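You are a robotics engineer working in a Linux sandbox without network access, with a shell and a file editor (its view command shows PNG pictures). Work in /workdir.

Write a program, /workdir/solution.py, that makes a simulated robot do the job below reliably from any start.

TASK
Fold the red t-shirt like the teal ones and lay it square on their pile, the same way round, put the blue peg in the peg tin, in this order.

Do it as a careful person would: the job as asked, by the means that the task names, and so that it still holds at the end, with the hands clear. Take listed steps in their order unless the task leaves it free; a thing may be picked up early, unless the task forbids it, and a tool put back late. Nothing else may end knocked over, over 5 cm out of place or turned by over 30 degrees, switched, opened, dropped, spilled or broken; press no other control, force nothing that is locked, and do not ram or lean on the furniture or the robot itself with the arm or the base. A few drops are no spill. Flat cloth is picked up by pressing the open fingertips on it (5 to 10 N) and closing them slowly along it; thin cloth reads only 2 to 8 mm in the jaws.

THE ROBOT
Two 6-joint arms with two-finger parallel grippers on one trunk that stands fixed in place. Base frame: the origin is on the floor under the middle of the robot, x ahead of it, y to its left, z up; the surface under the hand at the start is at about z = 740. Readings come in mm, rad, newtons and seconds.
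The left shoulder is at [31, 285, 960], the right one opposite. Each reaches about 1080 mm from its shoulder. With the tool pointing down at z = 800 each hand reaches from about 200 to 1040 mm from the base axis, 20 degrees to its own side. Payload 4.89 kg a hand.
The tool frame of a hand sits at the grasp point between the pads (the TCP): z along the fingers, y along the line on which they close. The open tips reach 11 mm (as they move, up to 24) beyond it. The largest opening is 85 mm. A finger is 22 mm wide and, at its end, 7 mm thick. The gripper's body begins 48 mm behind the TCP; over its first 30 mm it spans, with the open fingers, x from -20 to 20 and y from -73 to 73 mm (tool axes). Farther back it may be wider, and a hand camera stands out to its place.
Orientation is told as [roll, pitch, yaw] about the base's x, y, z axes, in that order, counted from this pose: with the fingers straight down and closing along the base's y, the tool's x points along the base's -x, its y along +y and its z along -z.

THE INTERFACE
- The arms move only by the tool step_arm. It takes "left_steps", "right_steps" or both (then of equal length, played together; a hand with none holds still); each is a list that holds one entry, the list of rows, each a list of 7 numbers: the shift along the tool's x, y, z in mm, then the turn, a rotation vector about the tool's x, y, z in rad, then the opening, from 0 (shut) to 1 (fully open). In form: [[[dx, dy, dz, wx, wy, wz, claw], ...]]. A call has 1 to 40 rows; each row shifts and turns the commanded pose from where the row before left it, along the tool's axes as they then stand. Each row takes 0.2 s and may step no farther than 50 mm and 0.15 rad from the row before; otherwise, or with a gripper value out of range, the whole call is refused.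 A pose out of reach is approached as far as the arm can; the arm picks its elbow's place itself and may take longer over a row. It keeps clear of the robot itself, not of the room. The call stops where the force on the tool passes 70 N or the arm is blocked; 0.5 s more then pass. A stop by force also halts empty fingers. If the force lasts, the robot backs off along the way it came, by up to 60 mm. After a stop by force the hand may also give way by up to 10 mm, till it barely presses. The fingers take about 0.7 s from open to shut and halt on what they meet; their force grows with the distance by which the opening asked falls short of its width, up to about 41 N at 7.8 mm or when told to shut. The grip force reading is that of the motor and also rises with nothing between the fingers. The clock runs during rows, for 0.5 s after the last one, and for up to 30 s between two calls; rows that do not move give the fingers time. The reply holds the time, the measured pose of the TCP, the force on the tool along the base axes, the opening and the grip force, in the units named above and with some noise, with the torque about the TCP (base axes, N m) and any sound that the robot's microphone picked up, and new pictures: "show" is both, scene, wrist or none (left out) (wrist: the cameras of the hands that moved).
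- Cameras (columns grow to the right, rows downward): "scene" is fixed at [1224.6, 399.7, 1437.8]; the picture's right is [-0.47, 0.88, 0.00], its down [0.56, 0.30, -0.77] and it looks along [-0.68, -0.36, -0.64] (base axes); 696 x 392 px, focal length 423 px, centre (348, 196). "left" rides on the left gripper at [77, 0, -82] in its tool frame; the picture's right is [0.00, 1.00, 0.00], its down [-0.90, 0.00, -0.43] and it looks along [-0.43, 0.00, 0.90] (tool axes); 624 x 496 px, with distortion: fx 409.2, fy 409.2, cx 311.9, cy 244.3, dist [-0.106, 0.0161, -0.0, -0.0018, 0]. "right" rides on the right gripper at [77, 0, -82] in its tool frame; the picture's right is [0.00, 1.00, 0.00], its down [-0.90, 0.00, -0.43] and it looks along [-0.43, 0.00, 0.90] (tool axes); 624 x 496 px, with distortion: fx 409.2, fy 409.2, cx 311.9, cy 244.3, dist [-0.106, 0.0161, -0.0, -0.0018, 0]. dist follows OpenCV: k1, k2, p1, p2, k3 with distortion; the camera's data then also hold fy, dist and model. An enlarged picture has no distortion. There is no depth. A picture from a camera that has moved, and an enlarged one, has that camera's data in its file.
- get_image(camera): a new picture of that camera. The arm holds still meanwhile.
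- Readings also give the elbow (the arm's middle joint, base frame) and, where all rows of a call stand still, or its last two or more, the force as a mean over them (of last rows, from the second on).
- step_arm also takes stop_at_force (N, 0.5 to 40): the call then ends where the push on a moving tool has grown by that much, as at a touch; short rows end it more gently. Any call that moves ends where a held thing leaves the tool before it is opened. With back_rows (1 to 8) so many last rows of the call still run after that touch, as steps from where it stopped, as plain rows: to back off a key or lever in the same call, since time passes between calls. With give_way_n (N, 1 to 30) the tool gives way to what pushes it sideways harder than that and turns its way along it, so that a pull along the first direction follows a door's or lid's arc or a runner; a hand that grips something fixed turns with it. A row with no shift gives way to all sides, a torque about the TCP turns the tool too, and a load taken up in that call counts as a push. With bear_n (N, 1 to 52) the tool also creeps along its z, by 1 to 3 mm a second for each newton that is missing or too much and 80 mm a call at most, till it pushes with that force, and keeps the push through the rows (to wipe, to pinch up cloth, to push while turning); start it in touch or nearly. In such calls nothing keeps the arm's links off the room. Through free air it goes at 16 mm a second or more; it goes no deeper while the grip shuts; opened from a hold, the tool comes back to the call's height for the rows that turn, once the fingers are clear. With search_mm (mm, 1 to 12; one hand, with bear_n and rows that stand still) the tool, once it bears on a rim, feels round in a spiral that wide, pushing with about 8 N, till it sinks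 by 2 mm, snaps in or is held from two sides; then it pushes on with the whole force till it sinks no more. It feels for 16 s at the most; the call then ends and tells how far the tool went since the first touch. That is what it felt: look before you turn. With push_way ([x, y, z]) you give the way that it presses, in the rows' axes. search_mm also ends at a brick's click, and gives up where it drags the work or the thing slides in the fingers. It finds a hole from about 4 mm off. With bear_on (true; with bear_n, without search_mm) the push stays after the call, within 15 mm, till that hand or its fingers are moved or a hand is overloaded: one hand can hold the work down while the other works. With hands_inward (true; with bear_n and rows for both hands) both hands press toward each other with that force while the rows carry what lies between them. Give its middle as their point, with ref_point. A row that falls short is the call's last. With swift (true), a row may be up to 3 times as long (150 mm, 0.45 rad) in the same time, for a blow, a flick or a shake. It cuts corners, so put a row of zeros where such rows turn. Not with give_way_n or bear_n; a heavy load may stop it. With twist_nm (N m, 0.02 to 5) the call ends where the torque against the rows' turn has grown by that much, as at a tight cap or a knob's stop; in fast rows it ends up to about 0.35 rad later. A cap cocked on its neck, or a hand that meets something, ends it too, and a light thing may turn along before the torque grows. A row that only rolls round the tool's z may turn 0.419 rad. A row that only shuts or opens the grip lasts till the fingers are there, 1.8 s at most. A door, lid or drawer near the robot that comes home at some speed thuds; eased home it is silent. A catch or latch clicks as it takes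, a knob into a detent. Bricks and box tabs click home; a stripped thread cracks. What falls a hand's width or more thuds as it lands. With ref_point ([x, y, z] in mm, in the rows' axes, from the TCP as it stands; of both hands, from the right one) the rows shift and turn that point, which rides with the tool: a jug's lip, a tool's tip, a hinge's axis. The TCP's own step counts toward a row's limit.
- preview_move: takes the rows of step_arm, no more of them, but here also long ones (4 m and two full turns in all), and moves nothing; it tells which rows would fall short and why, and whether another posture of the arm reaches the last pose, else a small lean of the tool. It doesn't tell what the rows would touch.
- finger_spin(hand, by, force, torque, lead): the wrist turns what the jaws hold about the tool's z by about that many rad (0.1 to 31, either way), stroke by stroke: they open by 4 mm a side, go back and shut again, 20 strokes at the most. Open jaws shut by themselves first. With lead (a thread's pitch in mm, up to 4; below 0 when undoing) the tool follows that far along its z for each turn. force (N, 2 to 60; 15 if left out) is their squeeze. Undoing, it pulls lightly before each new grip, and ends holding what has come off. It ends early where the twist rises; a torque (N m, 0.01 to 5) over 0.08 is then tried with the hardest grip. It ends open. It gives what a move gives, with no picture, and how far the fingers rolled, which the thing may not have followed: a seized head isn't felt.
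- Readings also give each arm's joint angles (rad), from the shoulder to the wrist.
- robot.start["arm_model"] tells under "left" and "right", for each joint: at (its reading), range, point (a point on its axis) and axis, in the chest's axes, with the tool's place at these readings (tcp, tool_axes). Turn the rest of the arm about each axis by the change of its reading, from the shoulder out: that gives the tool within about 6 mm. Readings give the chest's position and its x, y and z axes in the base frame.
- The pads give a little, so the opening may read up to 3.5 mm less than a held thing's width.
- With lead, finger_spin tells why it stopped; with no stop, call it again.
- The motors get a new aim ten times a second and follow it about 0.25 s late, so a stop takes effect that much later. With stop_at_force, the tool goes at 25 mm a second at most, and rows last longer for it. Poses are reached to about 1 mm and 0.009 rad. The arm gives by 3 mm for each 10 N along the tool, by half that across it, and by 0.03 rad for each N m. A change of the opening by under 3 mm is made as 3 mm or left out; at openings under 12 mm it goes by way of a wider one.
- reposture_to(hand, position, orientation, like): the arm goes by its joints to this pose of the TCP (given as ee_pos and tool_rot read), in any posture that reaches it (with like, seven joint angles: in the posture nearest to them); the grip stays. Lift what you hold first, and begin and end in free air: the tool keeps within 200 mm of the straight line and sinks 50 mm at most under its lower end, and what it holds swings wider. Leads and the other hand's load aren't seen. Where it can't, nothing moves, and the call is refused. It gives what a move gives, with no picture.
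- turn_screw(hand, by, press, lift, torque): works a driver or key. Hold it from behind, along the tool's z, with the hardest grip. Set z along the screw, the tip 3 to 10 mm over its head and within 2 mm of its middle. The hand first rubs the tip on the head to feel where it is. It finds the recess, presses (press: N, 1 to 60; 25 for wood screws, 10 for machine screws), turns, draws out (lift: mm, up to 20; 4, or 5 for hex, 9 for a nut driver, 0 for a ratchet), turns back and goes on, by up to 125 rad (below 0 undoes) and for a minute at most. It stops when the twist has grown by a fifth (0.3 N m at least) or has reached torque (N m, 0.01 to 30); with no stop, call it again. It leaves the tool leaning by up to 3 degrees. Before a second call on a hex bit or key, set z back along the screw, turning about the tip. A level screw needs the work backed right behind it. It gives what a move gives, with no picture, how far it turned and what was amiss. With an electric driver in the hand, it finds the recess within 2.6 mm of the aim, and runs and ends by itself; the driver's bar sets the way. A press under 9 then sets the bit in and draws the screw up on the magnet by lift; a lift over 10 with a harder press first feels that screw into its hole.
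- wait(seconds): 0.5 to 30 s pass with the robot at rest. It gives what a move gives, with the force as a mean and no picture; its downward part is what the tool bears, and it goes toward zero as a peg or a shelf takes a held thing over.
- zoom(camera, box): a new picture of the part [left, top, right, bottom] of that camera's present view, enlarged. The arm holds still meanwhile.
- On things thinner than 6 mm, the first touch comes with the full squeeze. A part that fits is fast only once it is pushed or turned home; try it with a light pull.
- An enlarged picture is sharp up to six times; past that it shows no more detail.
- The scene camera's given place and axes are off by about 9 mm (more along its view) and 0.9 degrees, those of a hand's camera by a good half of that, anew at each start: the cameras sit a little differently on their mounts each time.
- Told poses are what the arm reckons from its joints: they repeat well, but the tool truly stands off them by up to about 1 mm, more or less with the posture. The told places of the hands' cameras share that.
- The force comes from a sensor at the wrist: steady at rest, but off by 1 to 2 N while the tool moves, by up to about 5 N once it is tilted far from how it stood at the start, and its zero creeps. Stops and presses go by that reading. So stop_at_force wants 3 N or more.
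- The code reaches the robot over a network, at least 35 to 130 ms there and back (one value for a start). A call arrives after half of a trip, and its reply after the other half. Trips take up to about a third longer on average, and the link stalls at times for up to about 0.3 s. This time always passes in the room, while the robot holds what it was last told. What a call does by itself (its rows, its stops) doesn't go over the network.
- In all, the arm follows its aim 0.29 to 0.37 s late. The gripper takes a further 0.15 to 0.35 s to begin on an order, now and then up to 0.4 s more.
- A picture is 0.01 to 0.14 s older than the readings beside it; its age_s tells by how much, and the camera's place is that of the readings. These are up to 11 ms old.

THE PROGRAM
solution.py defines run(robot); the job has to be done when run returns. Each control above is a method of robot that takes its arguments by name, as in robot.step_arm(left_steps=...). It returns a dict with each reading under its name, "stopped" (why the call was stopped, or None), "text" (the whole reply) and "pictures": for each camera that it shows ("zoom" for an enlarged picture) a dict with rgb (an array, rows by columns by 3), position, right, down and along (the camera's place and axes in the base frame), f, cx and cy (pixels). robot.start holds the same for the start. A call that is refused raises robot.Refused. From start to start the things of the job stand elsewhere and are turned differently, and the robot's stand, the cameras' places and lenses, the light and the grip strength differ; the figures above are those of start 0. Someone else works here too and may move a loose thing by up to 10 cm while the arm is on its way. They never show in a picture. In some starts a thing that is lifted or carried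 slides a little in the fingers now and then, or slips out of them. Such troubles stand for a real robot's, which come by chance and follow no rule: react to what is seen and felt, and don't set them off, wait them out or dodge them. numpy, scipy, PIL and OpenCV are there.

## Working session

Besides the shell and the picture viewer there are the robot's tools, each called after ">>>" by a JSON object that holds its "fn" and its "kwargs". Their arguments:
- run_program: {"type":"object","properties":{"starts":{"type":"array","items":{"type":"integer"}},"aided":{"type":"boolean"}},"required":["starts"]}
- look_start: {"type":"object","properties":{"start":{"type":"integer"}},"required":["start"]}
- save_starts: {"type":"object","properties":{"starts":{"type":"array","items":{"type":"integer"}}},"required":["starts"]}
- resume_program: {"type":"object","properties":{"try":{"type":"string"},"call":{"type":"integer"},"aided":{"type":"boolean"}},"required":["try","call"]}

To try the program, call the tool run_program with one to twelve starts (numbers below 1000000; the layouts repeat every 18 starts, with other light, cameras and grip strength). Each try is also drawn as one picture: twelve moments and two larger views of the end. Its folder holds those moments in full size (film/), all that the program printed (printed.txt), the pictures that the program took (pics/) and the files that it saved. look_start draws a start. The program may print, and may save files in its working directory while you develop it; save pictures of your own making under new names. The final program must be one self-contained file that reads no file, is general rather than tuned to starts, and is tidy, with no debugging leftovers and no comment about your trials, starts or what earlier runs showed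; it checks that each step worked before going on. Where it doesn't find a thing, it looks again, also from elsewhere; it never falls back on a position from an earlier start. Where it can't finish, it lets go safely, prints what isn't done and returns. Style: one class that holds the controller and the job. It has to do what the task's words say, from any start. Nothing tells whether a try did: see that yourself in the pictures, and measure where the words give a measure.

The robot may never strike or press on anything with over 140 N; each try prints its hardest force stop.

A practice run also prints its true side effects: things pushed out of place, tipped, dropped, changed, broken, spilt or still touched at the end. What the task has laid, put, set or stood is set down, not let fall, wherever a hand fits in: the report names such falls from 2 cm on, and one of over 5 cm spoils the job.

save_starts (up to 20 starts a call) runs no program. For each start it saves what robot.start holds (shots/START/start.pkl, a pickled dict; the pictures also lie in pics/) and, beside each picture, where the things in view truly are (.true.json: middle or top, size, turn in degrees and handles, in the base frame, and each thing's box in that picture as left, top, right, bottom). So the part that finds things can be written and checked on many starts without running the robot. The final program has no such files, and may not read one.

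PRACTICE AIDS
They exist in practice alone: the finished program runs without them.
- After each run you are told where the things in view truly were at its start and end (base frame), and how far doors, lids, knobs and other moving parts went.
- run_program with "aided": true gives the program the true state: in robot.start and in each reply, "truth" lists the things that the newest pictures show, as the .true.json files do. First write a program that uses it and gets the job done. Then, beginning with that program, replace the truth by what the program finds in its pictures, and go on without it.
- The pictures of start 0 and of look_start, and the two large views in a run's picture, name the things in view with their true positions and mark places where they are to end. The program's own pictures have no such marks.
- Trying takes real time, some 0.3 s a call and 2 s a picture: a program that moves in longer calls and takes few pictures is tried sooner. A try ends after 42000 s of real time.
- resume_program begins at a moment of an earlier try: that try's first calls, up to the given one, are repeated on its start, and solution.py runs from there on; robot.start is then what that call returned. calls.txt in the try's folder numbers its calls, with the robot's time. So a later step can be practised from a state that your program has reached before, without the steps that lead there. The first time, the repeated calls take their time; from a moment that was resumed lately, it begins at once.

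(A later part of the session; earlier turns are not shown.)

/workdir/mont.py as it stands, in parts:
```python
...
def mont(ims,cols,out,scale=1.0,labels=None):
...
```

```bash
cd /workdir; python - <<'E'
import json
for i in [18,1001,54321,999999,777777]:
    T=json.load(open(f'shots/{i}/pics/000_scene.true.json'))['things']
    print(i,i%18,[(t['name'],t['centre'],t.get('own_corners'),t.get('top_z')) for t in T if t['name'] in('red t-shirt','linen board','blue peg')])
E
cat > dev/vis.py <<'E'
import numpy as np,cv2
def project(p,P):
    d=np.asarray(P,float)-p['position']
    z=d@p['along']; x=d@p['right']/z; y=d@p['down']/z
    if 'dist' in p:
        k1,k2,p1,p2,k3=p['dist']; r2=x*x+y*y
        g=1+k1*r2+k2*r2**2+k3*r2**3
        x,y=x*g+2*p1*x*y+p2*(r2+2*x*x),y*g+p1*(r2+2*y*y)+2*p2*x*y
    return np.stack([p['cx']+p['f']*x,p['cy']+p.get('fy',p['f'])*y],-1),z
def ortho(p,z=740,x0=200,x1=1300,y0=-900,y1=800,s=2):
    X,Y=np.meshgrid(np.arange(x0,x1,s),np.arange(y0,y1,s),indexing='ij')
    uv,d=project(p,np.stack([X,Y,np.full(X.shape,z)],-1))
    uv[d<10]=-10
    return cv2.remap(p['rgb'][:,:,::-1].copy(),uv[...,0].astype('f4'),uv[...,1].astype('f4'),cv2.INTER_LINEAR)
E
python - <<'E'
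import sys;sys.path.insert(0,'dev')
from vis import *;from mont import *;import pickle
ims=[]
for s in(16,4,6,1):
    a=ortho(pickle.load(open(f'runs/003_start{s}/a.pkl','rb'))[0]);b=ortho(pickle.load(open(f'runs/003_start{s}/b.pkl','rb'))[0])
    o=np.maximum(a,b)
    for x in range(200,1300,100): cv2.line(o,(0,(x-200)//2),(850,(x-200)//2),(255,255,255),1);cv2.putText(o,str(x),(0,(x-200)//2),0,.4,(0,255,255))
    for y in range(-900,800,100): cv2.line(o,((y+900)//2,0),((y+900)//2,550),(255,255,255),1);cv2.putText(o,str(y),((y+900)//2,545),0,.4,(0,255,255))
    ims.append(o)
mont(ims,2,'v/a.png')
E
```

```text
18 0 [('red t-shirt', [842.0, 307.0, 778.0], [[819.0, 238.0, 741.0], [829.0, 311.0, 741.0], [948.0, 328.0, 741.0], [746.0, 287.0, 741.0]], 872.0), ('blue peg', [483.0, -414.0, 758.0], None, None), ('linen board', [539.0, -280.0, 745.0], None, None)]
1001 11 [('red t-shirt', [906.0, 404.0, 778.0], [[908.0, 331.0, 741.0], [892.0, 404.0, 741.0], [998.0, 460.0, 741.0], [823.0, 353.0, 741.0]], 872.0), ('blue peg', [517.0, -337.0, 758.0], None, None), ('linen board', [605.0, -185.0, 745.0], None, None)]
54321 15 [('red t-shirt', [813.0, 454.0, 778.0], [[833.0, 383.0, 741.0], [801.0, 450.0, 741.0], [891.0, 529.0, 741.0], [744.0, 384.0, 741.0]], 872.0), ('blue peg', [394.0, -206.0, 758.0], None, None), ('linen board', [537.0, -83.0, 745.0], None, None)]
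999999 9 [('red t-shirt', [776.0, 338.0, 778.0], [[755.0, 268.0, 741.0], [763.0, 342.0, 741.0], [881.0, 362.0, 741.0], [681.0, 316.0, 741.0]], 872.0), ('blue peg', [406.0, -308.0, 758.0], None, None), ('linen board', [517.0, -225.0, 745.0], None, None)]
777777 15 [('red t-shirt', [813.0, 454.0, 778.0], [[833.0, 383.0, 741.0], [801.0, 450.0, 741.0], [891.0, 529.0, 741.0], [744.0, 384.0, 741.0]], 872.0), ('blue peg', [394.0, -206.0, 758.0], None, None), ('linen board', [537.0, -83.0, 745.0], None, None)]
```

View /workdir/v/a.png

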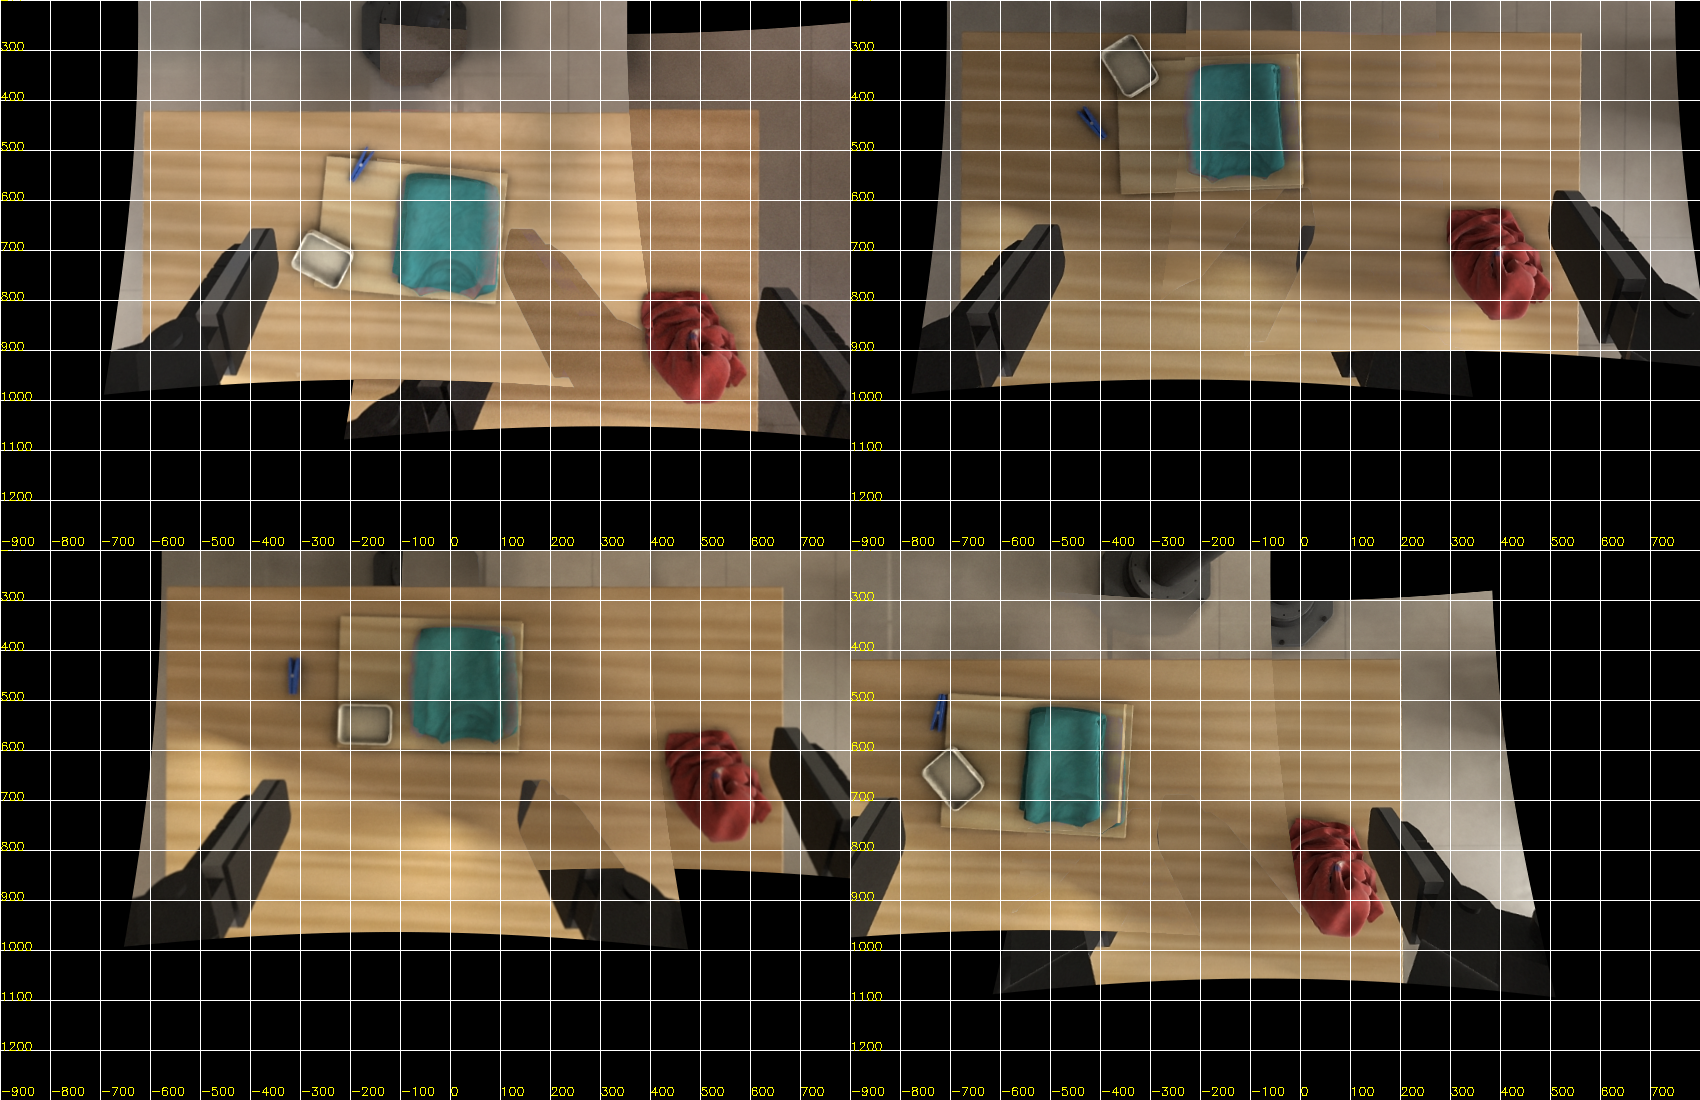

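```bash
cd /workdir; cat > dev/base.py <<'E'
import time, pickle
import numpy as np, cv2
from scipy.spatial.transform import Rotation as Rot
R0=np.diag([-1.,1,-1]); UP=np.array([0,0,1.]); L,R_='left','right'; SIDE={'left':1,'right':-1}
TZ=740
def rot(yaw=0,pitch=0,roll=0):
    return Rot.from_euler('xyz',[roll,pitch,yaw]).as_matrix()@R0
def unit(v): v=np.asarray(v,float); return v/max(np.linalg.norm(v),1e-9)
def at(xy,z): return np.array([xy[0],xy[1],z],float)
def pol(a): return np.array([np.cos(a),np.sin(a)])
def tipz(w): return 24-56.93+np.sqrt(57.15**2-(w/2-5)**2)
def stretch(h,p,a):
    s=SIDE[h]; W=p-242*a-np.array([60,420*s,960]); r=np.hypot(W[0],W[1])
    hd=np.arctan2(W[1],W[0])+s*np.arcsin(min(1,134/max(r,1)))
    n=np.array([-np.sin(hd),np.cos(hd),0]); u=unit(np.cross(a,n))
    V=W-100*u; V=V-n*(V@n)
    return np.linalg.norm(V)
def lean(h,p,Q,lim=800):
    if stretch(h,p,Q[:,2])<=lim: return Q
    o=unit([p[0]-60,p[1]-420*SIDE[h],0]); ax=np.cross(o,UP)
    lo,hi=0,1.5
    for _ in range(10):
        m=(lo+hi)/2
        if stretch(h,p,Rot.from_rotvec(ax*m).apply(Q[:,2]))<=lim: hi=m
        else: lo=m
    return Rot.from_rotvec(ax*hi).as_matrix()@Q
class B:
    def __init__(s,robot):
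        s.r=robot; s.last=robot.start; s.n=0; s.f=open('log.txt','w'); s.t0=time.time()
        s.claw={h:min(1,s.last[h+'_gripper_width']/85) for h in SIDE}
        for h in s.claw:
            if s.claw[h]<0.2: s.claw[h]=0
        s.nom={h:s.pose(h)[1] for h in SIDE}; s.truth=robot.start.get('truth')
    def say(s,*a): print(*a,file=s.f,flush=True)
    def pose(s,h):
        return np.array(s.last[h+'_ee_pos'],float),Rot.from_euler('xyz',s.last[h+'_tool_rot']).as_matrix()@R0
    def rows(s,h,way):
        p,R=s.pose(h); out=[]
        for q,Q,c in way:
            out.append([*map(float,R.T@(q-p)),*map(float,Rot.from_matrix(R.T@Q).as_rotvec()),float(c)])
            p,R=q,Q
        return out
    def play(s,ways,**kw):
        n=len(next(iter(ways.values())))
        for i in range(0,n,40):
            a={h+'_steps':[s.rows(h,w[i:i+40])] for h,w in ways.items()}
            s.last=s.r.step_arm(**a,**kw)
            for h,w in ways.items(): s.claw[h]=w[i:i+40][-1][2]
            s.log(ways,n)
            if s.last['stopped']: break
        return s.last
    def log(s,hs=SIDE,n=0):
        l=s.last
        s.say(f"[t={l['t']:.1f} real {time.time()-s.t0:.0f} n={n}]",*[f"{h[0]} {l[h+'_ee_pos']} rot {l[h+'_tool_rot']} F {l[h+'_force']} w {l[h+'_gripper_width']} g {l[h+'_grip_force']};" for h in hs],l['stopped'] or '',*[x for x in l['text'].split('\n') if ': [' not in x and x.split(':')[0] not in('t','left_gripper_width','right_gripper_width','left_grip_force','right_grip_force')])
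    def go(s,step=45,hold=0,**kw):
        """left=[(pos,R,claw,step),...] legs"""
        legs={h:kw.pop(h) for h in SIDE if h in kw}
        legs={h:(l if isinstance(l,list) else [l]) for h,l in legs.items()}
        cur={h:(s.pose(h)[0],s.nom[h],s.claw[h]) for h in legs}; ways={h:[] for h in legs}
        prev={h:s.pose(h) for h in legs}
        big=3 if kw.get('swift') else 1
        for k in range(max(map(len,legs.values()))):
            tg={}; st=step
            for h,l in legs.items():
                g=tuple(l[min(k,len(l)-1)])+(None,)*3
                p,R,c=cur[h]
                q=p if g[0] is None else np.array(g[0],float); Q=R if g[1] is None else g[1]; d=c if g[2] is None else g[2]
                if g[3] and k<len(l): st=g[3]
                tg[h]=(q,Q,d,Rot.from_matrix(R.T@Q).as_rotvec())
            M=60; fine={}; cost=np.zeros(M)
            for h in legs:
                p,R,c=cur[h];q,Q,d,w=tg[h]
                f=[prev[h]]
                for i in range(1,M+1):
                    x=p+(q-p)*i/M; f.append((x,lean(h,x,R@Rot.from_rotvec(w*i/M).as_matrix())))
                fine[h]=f
                cost=np.maximum(cost,[max(np.linalg.norm(b[0]-a[0])/min(st,48*big),Rot.from_matrix(a[1].T@b[1]).magnitude()/(0.14*big)) for a,b in zip(f,f[1:])])
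            cum=np.r_[0,np.cumsum(cost+1e-9)]; n=max(1,int(np.ceil(cum[-1]-1e-3)))
            for u in np.interp(np.arange(1,n+1)/n*cum[-1],cum,np.arange(M+1)):
                i=min(int(u),M-1); fr=u-i
                for h in legs:
                    a,b=fine[h][i:i+2]
                    ways[h].append((a[0]+(b[0]-a[0])*fr,a[1]@Rot.from_rotvec(Rot.from_matrix(a[1].T@b[1]).as_rotvec()*fr).as_matrix(),tg[h][2]))
            for h in legs: cur[h]=tg[h][:3]; prev[h]=fine[h][-1]
        for h in legs: ways[h]+= [ways[h][-1]]*hold; s.nom[h]=cur[h][1]
        return s.play(ways,**kw)
    def red(s):
        return next((x for x in (s.truth or []) if 'red' in x['name']),None)
    def pic(s,cam,name=None):
        r=s.r.get_image(camera=cam); p=r['pictures'][cam]
        s.truth=r.get('truth'); t=s.red() or {}
        s.say('pic',cam,name,{k:t.get(k) for k in('own_corners','neck','lies_open','top_z')})
        if name: pickle.dump((p,s.truth),open(name+'.pkl','wb'))
        return p
    def zoom(s,cam,box,name=None):
        r=s.r.zoom(camera=cam,box=[int(b) for b in box]); p=r['pictures']['zoom']
        if name: pickle.dump((p,r.get('truth')),open(name+'.pkl','wb'))
        return p
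    def pinch(s,spots,w=45,over=860,mode=0,press=0):
        """spots: hand -> (xy, yaw)"""
        legs={}
        for h,(xy,yaw) in spots.items():
            legs[h]=[(at(xy,over),rot(yaw),w/85,130),(at(xy,790),None,None,70),(at(xy,TZ+tipz(w)-press+0.5),None,None,14)]
        s.go(**legs,swift=True)
        for h in spots:
            pass
        cl=[0] if mode==0 else [w/85*0.55,0]
        ways={h:[(at(xy,TZ+tipz(c*85)-press-0.5),lean(h,at(xy,763),rot(yaw)),c) for c in cl] for h,(xy,yaw) in spots.items()}
        s.play(ways)
E
cat > dev/e3.py <<'E'
HEAP={0:(842,307),1:(843,62),2:(810,512),3:(844,446),4:(716,388),5:(706,485),6:(651,518),7:(743,320),8:(767,304),9:(776,338),10:(779,367),11:(906,404),12:(752,435),13:(757,315),14:(766,305),15:(813,454),16:(873,470),17:(876,334)}
def yawfor(c,near):
    y=np.arctan2(c[1],c[0])-np.pi/2
    return y+np.pi*np.round((near-y)/np.pi)
def run(robot):
    b=B(robot)
    t=b.red(); hc=np.array(t['centre'][:2])
    k=min(HEAP,key=lambda i:np.linalg.norm(hc-HEAP[i]))
    var={0:'Q1',7:'Q1',8:'Q1',16:'Q1',9:'Q2',10:'Q2',4:'Q2',6:'Q2',13:'P',14:'P',12:'Q3',5:'Q3'}[k]; mode=k%2
    b.say(k,var,mode)
    xn=hc[0]-430; yl=hc[1]+140; yc=yl-245
    F,N=[np.array(c[:2]) for c in t['own_corners'][2:]]
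    d=unit(F-N); perp=np.array([-d[1],d[0]]); a0=np.arctan2(d[1],d[0])
    park=(at((450,min(yc-450,-250)),1150),rot(np.pi/2))
    b.go(left=(at(hc+[-10,0],1050),rot(0,0.2)),right=park,step=140,swift=True)
    b.pic(L,'heap'); b.zoom(L,[162,100,462,400],'heapz')
    def corners():
        b.pic('scene'); return [np.array(c) for c in b.red()['own_corners'][2:]]
    def look(name,c):
        b.go(left=(at((c[0]-30,c[1]),1230),rot(0,0.25),1),step=140,swift=True); b.pic(L,name)
    if var=='Q1':
        b.pinch({L:(F-d*5,a0)},mode=mode,over=930)
        legs=[(at(F,830),None,None,40)]
        for f in (0.33,0.66,1): 
            a=a0+(-1.65-a0)*f; legs.append((at(N+pol(a)*(215+150*f),850 if f<1 else 800),rot(a)))
        legs+=[(at(legs[-1][0],768),None,None,30),(None,None,0.7),(at(legs[-1][0],900),)]
        b.go(left=legs)
    if var=='Q2':
        b.go(left=[(at(hc,930),rot(a0),1,130),(at(hc,810),None,None,40),(None,None,0)],swift=True)
        tgt=np.array([xn+330,yc])
        b.go(left=[(at(hc,835),),(at(tgt,835),rot(-np.pi/2)),(at(tgt,815),),(None,None,1),(at(tgt,950),)])
    if var=='P':
        b.pinch({L:(N-d*5,a0)},mode=mode,over=930)
        tgt=F+pol(-2.25)*420
        b.go(left=[(at(N-d*30,800),),(at(tgt,790),rot(0.9)),(at(tgt,768),),(None,None,0.7),(at(tgt,900),)])
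    if var=='Q3':
        b.pinch({L:(N-d*5,a0)},mode=mode,over=930)
        p0=np.array([xn+300,yl-480]); p1=np.array([xn+300,yl+60])
        b.go(left=[(at(N,1000),),(at((p0+N)/2,1320),rot(-np.pi/2)),(at(p0,1320),)],hold=3)
        b.pic('scene','hang1')
        b.go(left=[(at(p0+[0,60],1220),),(at(p1,850),)])
        b.go(right=(at((xn+250,yl-420),1150),rot(0,0.3)),step=140,swift=True); b.pic(R_,'mid')
        b.go(right=(at((xn+250,yl-420),1100),rot(np.pi/2)),step=140,swift=True)
    else: look('mid',(xn+300,yc))
    F,N=corners()
    if var=='P': F,N=N,F
    e=unit((N-F)[:2]); a=np.arctan2(e[1],e[0])
    spots={R_:(F[:2]+e*8,a)}
    if var!='Q3': spots[L]=(N[:2]-e*8,a-np.pi)
    b.pinch(spots,mode=mode,over=950)
    x0=xn+20 if var=='P' else xn+500
    def both(x,z,sep,st=None): return {h:(at((x,yc+SIDE[h]*sep/2),z),rot(-SIDE[h]*np.pi/2),None,st) for h in SIDE}
    def seq(*ps): return {h:[p[h] for p in ps] for h in SIDE}
    up={h:(at(b.pose(h)[0],950),) for h in SIDE}
    xm=min(x0,720)
    b.go(**seq(up,both(xm,1230,440)),hold=2)
    b.pic('scene','hang2')
    b.go(**seq(both(xm,1230,600,6)),stop_at_force=3.5)
    sep=float(np.linalg.norm(b.pose(L)[0]-b.pose(R_)[0]))-15; b.say('sep',sep)
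    b.pic('scene','hang3'); b.pic(L); b.pic(R_)
    if var=='P': b.go(**seq(both(x0,1200,sep),both(x0+60,1100,sep),both(x0+470,800,sep),both(x0+490,772,sep)))
    else: b.go(**seq(both(x0,1210,sep),both(x0-50,1100,sep),both(xn+70,800,sep),both(xn+50,772,sep)))
    b.pic('scene','laid')
    b.go(**{h:[(None,None,0.6),(at(b.pose(h)[0],900),)] for h in SIDE})
    b.go(right=park,left=(at((xn+260,yc),1250),rot(0,0.25),1),step=140,swift=True)
    b.pic(L,'flat'); b.pic('scene')
    print(k,var,mode,'real',round(time.time()-b.t0))
E
cat > dev/fake.py <<'E'
"""Kinematic dry run: checks row limits and reach, moves nothing real."""
import sys,json,pickle,os,numpy as np
from scipy.spatial.transform import Rotation as Rot
R0=np.diag([-1.,1,-1])
class Fake:
    class Refused(Exception): pass
    def __init__(s,k,mod):
        s.start=pickle.load(open(f'/workdir/shots/{k}/start.pkl','rb')); s.mod=mod
        s.start['truth']=json.load(open(f'/workdir/shots/{k}/pics/000_scene.true.json'))['things']
        s.st=dict(s.start); s.st['text']=''
    def step_arm(s,swift=False,**kw):
        s.st=dict(s.st);m=3 if swift else 1
        for h in('left','right'):
            if h+'_steps' not in kw: continue
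            rows=kw[h+'_steps'][0]; assert 1<=len(rows)<=40
            p=np.array(s.st[h+'_ee_pos']);R=Rot.from_euler('xyz',s.st[h+'_tool_rot']).as_matrix()@R0
            for r in rows:
                r=np.array(r); assert np.linalg.norm(r[:3])<=50*m and np.linalg.norm(r[3:6])<=.15*m and 0<=r[6]<=1,(h,r)
                p=p+R@r[:3];R=R@Rot.from_rotvec(r[3:6]).as_matrix()
                if s.mod.stretch(h,p,R[:,2])>812: print('REACH',h,p)
            s.st[h+'_ee_pos']=p.round(1).tolist();s.st[h+'_tool_rot']=Rot.from_matrix(R@R0).as_euler('xyz').round(3).tolist();s.st[h+'_gripper_width']=max(4,85*r[6])
        s.st['t']+=0.6+0.2*len(rows); return s.st
    def get_image(s,camera): return s.st
    def wait(s,seconds): return s.st
    def zoom(s,camera,box): return dict(s.st,pictures={'zoom':s.start['pictures'][camera]})
if __name__=='__main__':
    sys.path.insert(0,'/workdir'); import solution
    os.makedirs('/tmp/dry',exist_ok=True); os.chdir('/tmp/dry')
    for k in sys.argv[1:]:
        f=Fake(int(k),solution); solution.run(f); print(k,'t',f.st['t'])
E
cat dev/base.py dev/e3.py > solution.py; time python dev/fake.py 0 16 9 6 13 12; cut -c1-200 /tmp/dry/log.txt; python -c "
import solution as s,numpy as np
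print(s.stretch('left',np.array([768.2,280.7,1112.8]),s.rot(0,.371)[:,2]))"
```

```text
REACH right [940.15986492 326.40868545 950.        ]
REACH right [940.15986492 326.40868545 896.66666667]
REACH right [940.15986492 326.40868545 843.33333333]
REACH right [940.15986492 326.40868545 790.        ]
REACH right [940.15986492 326.40868545 780.65823676]
REACH right [940.15986492 326.40868545 771.31647352]
REACH right [940.15986492 326.40868545 761.97471027]
REACH right [940.15986492 326.40868545 763.50085719]
REACH right [940.2 326.4 800.8]
REACH right [940.2 326.4 838.1]
REACH right [940.2 326.4 875.4]
REACH right [940.2 326.4 912.7]
REACH right [940.2 326.4 950. ]
REACH right [922.92084564 299.37483759 971.97167675]
REACH right [905.64169128 272.34967518 993.94335351]
0 Q1 0 real 1
0 t 31.799999999999997
REACH right [ 824.68218994  337.49587876 1000.09590206]
REACH right [886.18201185 433.92664832 975.49084857]
REACH right [949.89586022 533.82897713 950.        ]
REACH right [949.89586022 533.82897713 896.66666667]
REACH right [949.89586022 533.82897713 843.33333333]
REACH right [949.89586022 533.82897713 790.        ]
REACH right [949.89586022 533.82897713 780.65823676]
REACH right [949.89586022 533.82897713 771.31647352]
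REACH right [949.89586022 533.82897713 761.97471027]
REACH right [949.89586022 533.82897713 763.50085719]
REACH right [949.9 533.8 800.8]
REACH right [949.9 533.8 838.1]
REACH right [949.9 533.8 875.4]
REACH right [949.9 533.8 912.7]
REACH right [949.9 533.8 950. ]
REACH right [936.34206195 510.87122091 966.51249523]
REACH right [922.7841239  487.94244181 983.02499046]
REACH right [909.22618585 465.01366272 999.53748569]
REACH right [ 895.6682478   442.08488363 1016.04998093]
REACH right [ 882.11030975  419.15610454 1032.56247616]
REACH right [ 868.55237171  396.22732544 1049.07497139]
REACH right [ 854.99443366  373.29854635 1065.58746662]
REACH right [ 841.43649561  350.36976726 1082.09996185]
REACH right [ 827.87855756  327.44098816 1098.61245708]
16 Q1 0 real 1
16 t 34.0
REACH right [873.20355851 360.20681846 950.        ]
REACH right [873.20355851 360.20681846 896.66666667]
REACH right [873.20355851 360.20681846 843.33333333]
REACH right [873.20355851 360.20681846 790.        ]
REACH right [873.20355851 360.20681846 780.65823676]
REACH right [873.20355851 360.20681846 771.31647352]
REACH right [873.20355851 360.20681846 761.97471027]
REACH right [873.20355851 360.20681846 763.24214373]
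REACH right [873.20355851 360.20681846 763.50085719]
REACH right [873.2 360.2 800.8]
REACH right [873.2 360.2 838.1]
REACH right [873.2 360.2 875.4]
REACH right [873.2 360.2 912.7]
REACH right [873.2 360.2 950. ]
REACH right [861.37251802 333.39515833 971.61680779]
REACH right [850.17284443 308.01313046 992.08618511]
9 Q2 1 real 1
9 t 29.2
REACH right [685.52016741 465.1899073  978.80775461]
REACH right [725.15284571 585.54007447 950.        ]
REACH right [725.15284571 585.54007447 896.66666667]
REACH right [725.15284571 585.54007447 843.33333333]
REACH right [725.15284571 585.54007447 790.        ]
REACH right [725.15284571 585.54007447 780.65823676]
REACH right [725.15284571 585.54007447 771.31647352]
REACH right [725.15284571 585.54007447 761.97471027]
REACH right [725.15284571 585.54007447 763.50085719]
REACH right [725.2 585.5 800.8]
REACH right [725.2 585.5 838.1]
REACH right [725.2 585.5 875.4]
REACH right [725.2 585.5 912.7]
REACH right [725.2 585.5 950. ]
REACH right [724.89004898 562.10465861 966.68967029]
REACH right [724.58009796 538.70931722 983.37934058]
REACH right [ 724.27014694  515.31397583 1000.06901087]
REACH right [ 723.96019592  491.91863444 1016.75868116]
REACH right [ 723.6502449   468.52329305 1033.44835145]
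REACH right [ 723.34029388  445.12795166 1050.13802174]
REACH right [ 723.03291661  421.92687849 1066.68910579]
6 Q2 0 real 1
6 t 30.2
13 P 1 real 1
13 t 27.4
REACH right [785.74709843 439.2876432  975.64440879]
REACH right [829.82567919 497.91298097 950.        ]
REACH right [829.82567919 497.91298097 896.66666667]
REACH right [829.82567919 497.91298097 843.33333333]
REACH right [829.82567919 497.91298097 790.        ]
REACH right [829.82567919 497.91298097 780.65823676]
REACH right [829.82567919 497.91298097 771.31647352]
REACH right [829.82567919 497.91298097 761.97471027]
REACH right [829.82567919 497.91298097 763.50085719]
REACH right [829.8 497.9 800.8]
REACH right [829.8 497.9 838.1]
REACH right [829.8 497.9 875.4]
REACH right [829.8 497.9 912.7]
REACH right [829.8 497.9 950. ]
REACH right [822.6496044  472.63917621 968.23415999]
REACH right [815.48234609 447.31878005 986.51132144]
REACH right [ 808.29716801  421.93507715 1004.83417994]
REACH right [ 801.09292763  396.48403121 1023.20564903]
REACH right [ 793.868389   370.9612759 1041.6288805]
12 Q3 0 real 1
12 t 38.2
12 Q3 0
[t=1.4 real 0 n=4] l [742.0, 435.0, 1050.0] rot [0.0, 0.2, 0.0] F [0.0, 0.0, 0.0] w 85.0 g 0.1; r [450.0, -250.0, 1150.0] rot [0.0, 0.0, 1.571] F [0.0, 0.0, 0.0] w 85.0 g 0.1;  
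pic left heap {'own_corners': [[765.0, 362.0, 741.0], [739.0, 432.0, 741.0], [836.0, 503.0, 741.0], [677.0, 372.0, 741.0]], 'neck': [748.0, 514.0, 747.0], 'lies_open': 0.19, 'top_z': 872.0}
[t=3.4 real 0 n=7] l [673.1, 368.8, 762.0] rot [0.0, 0.0, 0.689] F [0.0, 0.0, 0.0] w 45.0 g 0.1;  
[t=4.2 real 0 n=1] l [673.1, 368.8, 763.5] rot [0.0, 0.0, 0.689] F [0.0, 0.0, 0.0] w 4 g 0.1;  
[t=10.8 real 0 n=30] l [622.0, 95.0, 1320.0] rot [0.02, -0.012, -1.571] F [0.0, 0.0, 0.0] w 4 g 0.1;  
pic scene hang1 {'own_corners': [[765.0, 362.0, 741.0], [739.0, 432.0, 741.0], [836.0, 503.0, 741.0], [677.0, 372.0, 741.0]], 'neck': [748.0, 514.0, 747.0], 'lies_open': 0.19, 'top_z': 872.0}
[t=14.8 real 0 n=17] l [622.0, 635.0, 850.0] rot [0.0, 0.0, -1.571] F [0.0, 0.0, 0.0] w 4 g 0.1;  
[t=16.2 real 0 n=4] r [572.0, 155.0, 1150.0] rot [0.121, 0.192, 0.03] F [0.0, 0.0, 0.0] w 85.0 g 0.1;  
pic right mid {'own_corners': [[765.0, 362.0, 741.0], [739.0, 432.0, 741.0], [836.0, 503.0, 741.0], [677.0, 372.0, 741.0]], 'neck': [748.0, 514.0, 747.0], 'lies_open': 0.19, 'top_z': 872.0}
[t=17.6 real 0 n=4] r [572.0, 155.0, 1100.0] rot [0.0, 0.0, 1.571] F [0.0, 0.0, 0.0] w 85.0 g 0.1;  
pic scene None {'own_corners': [[765.0, 362.0, 741.0], [739.0, 432.0, 741.0], [836.0, 503.0, 741.0], [677.0, 372.0, 741.0]], 'neck': [748.0, 514.0, 747.0], 'lies_open': 0.19, 'top_z': 872.0}
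[t=21.0 real 0 n=14] r [829.8, 497.9, 762.0] rot [-1.201, 1.374, 2.807] F [0.0, 0.0, 0.0] w 45.0 g 0.1;  
[t=21.8 real 0 n=1] r [829.8, 497.9, 763.5] rot [-1.201, 1.374, 2.807] F [0.0, 0.0, 0.0] w 4 g 0.1;  
[t=27.8 real 0 n=27] l [720.0, 550.0, 1230.0] rot [0.0, 0.0, -1.571] F [0.0, 0.0, 0.0] w 4 g 0.1; r [720.0, 110.0, 1230.0] rot [-0.292, -0.227, 1.604] F [0.0, 0.0, 0.0] w 4 g 0.1;  
pic scene hang2 {'own_corners': [[765.0, 362.0, 741.0], [739.0, 432.0, 741.0], [836.0, 503.0, 741.0], [677.0, 372.0, 741.0]], 'neck': [748.0, 514.0, 747.0], 'lies_open': 0.19, 'top_z': 872.0}
[t=31.2 real 0 n=14] l [720.0, 630.0, 1230.0] rot [0.0, 0.0, -1.571] F [0.0, 0.0, 0.0] w 4 g 0.1; r [720.0, 30.0, 1230.0] rot [-0.182, -0.123, 1.582] F [0.0, 0.0, 0.0] w 4 g 0.1;  
sep 585.0
pic scene hang3 {'own_corners': [[765.0, 362.0, 741.0], [739.0, 432.0, 741.0], [836.0, 503.0, 741.0], [677.0, 372.0, 741.0]], 'neck': [748.0, 514.0, 747.0], 'lies_open': 0.19, 'top_z': 872.0}
pic left None {'own_corners': [[765.0, 362.0, 741.0], [739.0, 432.0, 741.0], [836.0, 503.0, 741.0], [677.0, 372.0, 741.0]], 'neck': [748.0, 514.0, 747.0], 'lies_open': 0.19, 'top_z': 872.0}
pic right None {'own_corners': [[765.0, 362.0, 741.0], [739.0, 432.0, 741.0], [836.0, 503.0, 741.0], [677.0, 372.0, 741.0]], 'neck': [748.0, 514.0, 747.0], 'lies_open': 0.19, 'top_z': 872.0}
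[t=35.4 real 1 n=18] l [372.0, 622.5, 772.0] rot [0.0, 0.0, -1.571] F [0.0, 0.0, 0.0] w 4 g 0.1; r [372.0, 37.5, 772.0] rot [0.0, 0.0, 1.571] F [0.0, 0.0, 0.0] w 4 g 0.1;  
pic scene laid {'own_corners': [[765.0, 362.0, 741.0], [739.0, 432.0, 741.0], [836.0, 503.0, 741.0], [677.0, 372.0, 741.0]], 'neck': [748.0, 514.0, 747.0], 'lies_open': 0.19, 'top_z': 872.0}
[t=36.8 real 1 n=4] l [372.0, 622.5, 900.0] rot [0.0, 0.0, -1.571] F [0.0, 0.0, 0.0] w 51.0 g 0.1; r [372.0, 37.5, 900.0] rot [0.0, 0.0, 1.571] F [0.0, 0.0, 0.0] w 51.0 g 0.1;  
[t=38.2 real 1 n=4] l [582.0, 330.0, 1250.0] rot [0.0, 0.25, 0.0] F [0.0, 0.0, 0.0] w 85.0 g 0.1; r [450.0, -250.0, 1150.0] rot [0.0, 0.0, 1.571] F [0.0, 0.0, 0.0] w 51.0 g 0.1;  
pic left flat {'own_corners': [[765.0, 362.0, 741.0], [739.0, 432.0, 741.0], [836.0, 503.0, 741.0], [677.0, 372.0, 741.0]], 'neck': [748.0, 514.0, 747.0], 'lies_open': 0.19, 'top_z': 872.0}
pic scene None {'own_corners': [[765.0, 362.0, 741.0], [739.0, 432.0, 741.0], [836.0, 503.0, 741.0], [677.0, 372.0, 741.0]], 'neck': [748.0, 514.0, 747.0], 'lies_open': 0.19, 'top_z': 872.0}
816.704764570529
real	0m5.748s
user	0m5.106s
sys	0m0.147s
```

```bash
cd /workdir; cat dev/base.py dev/e3.py > solution.py
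```

```text
(no output)
```

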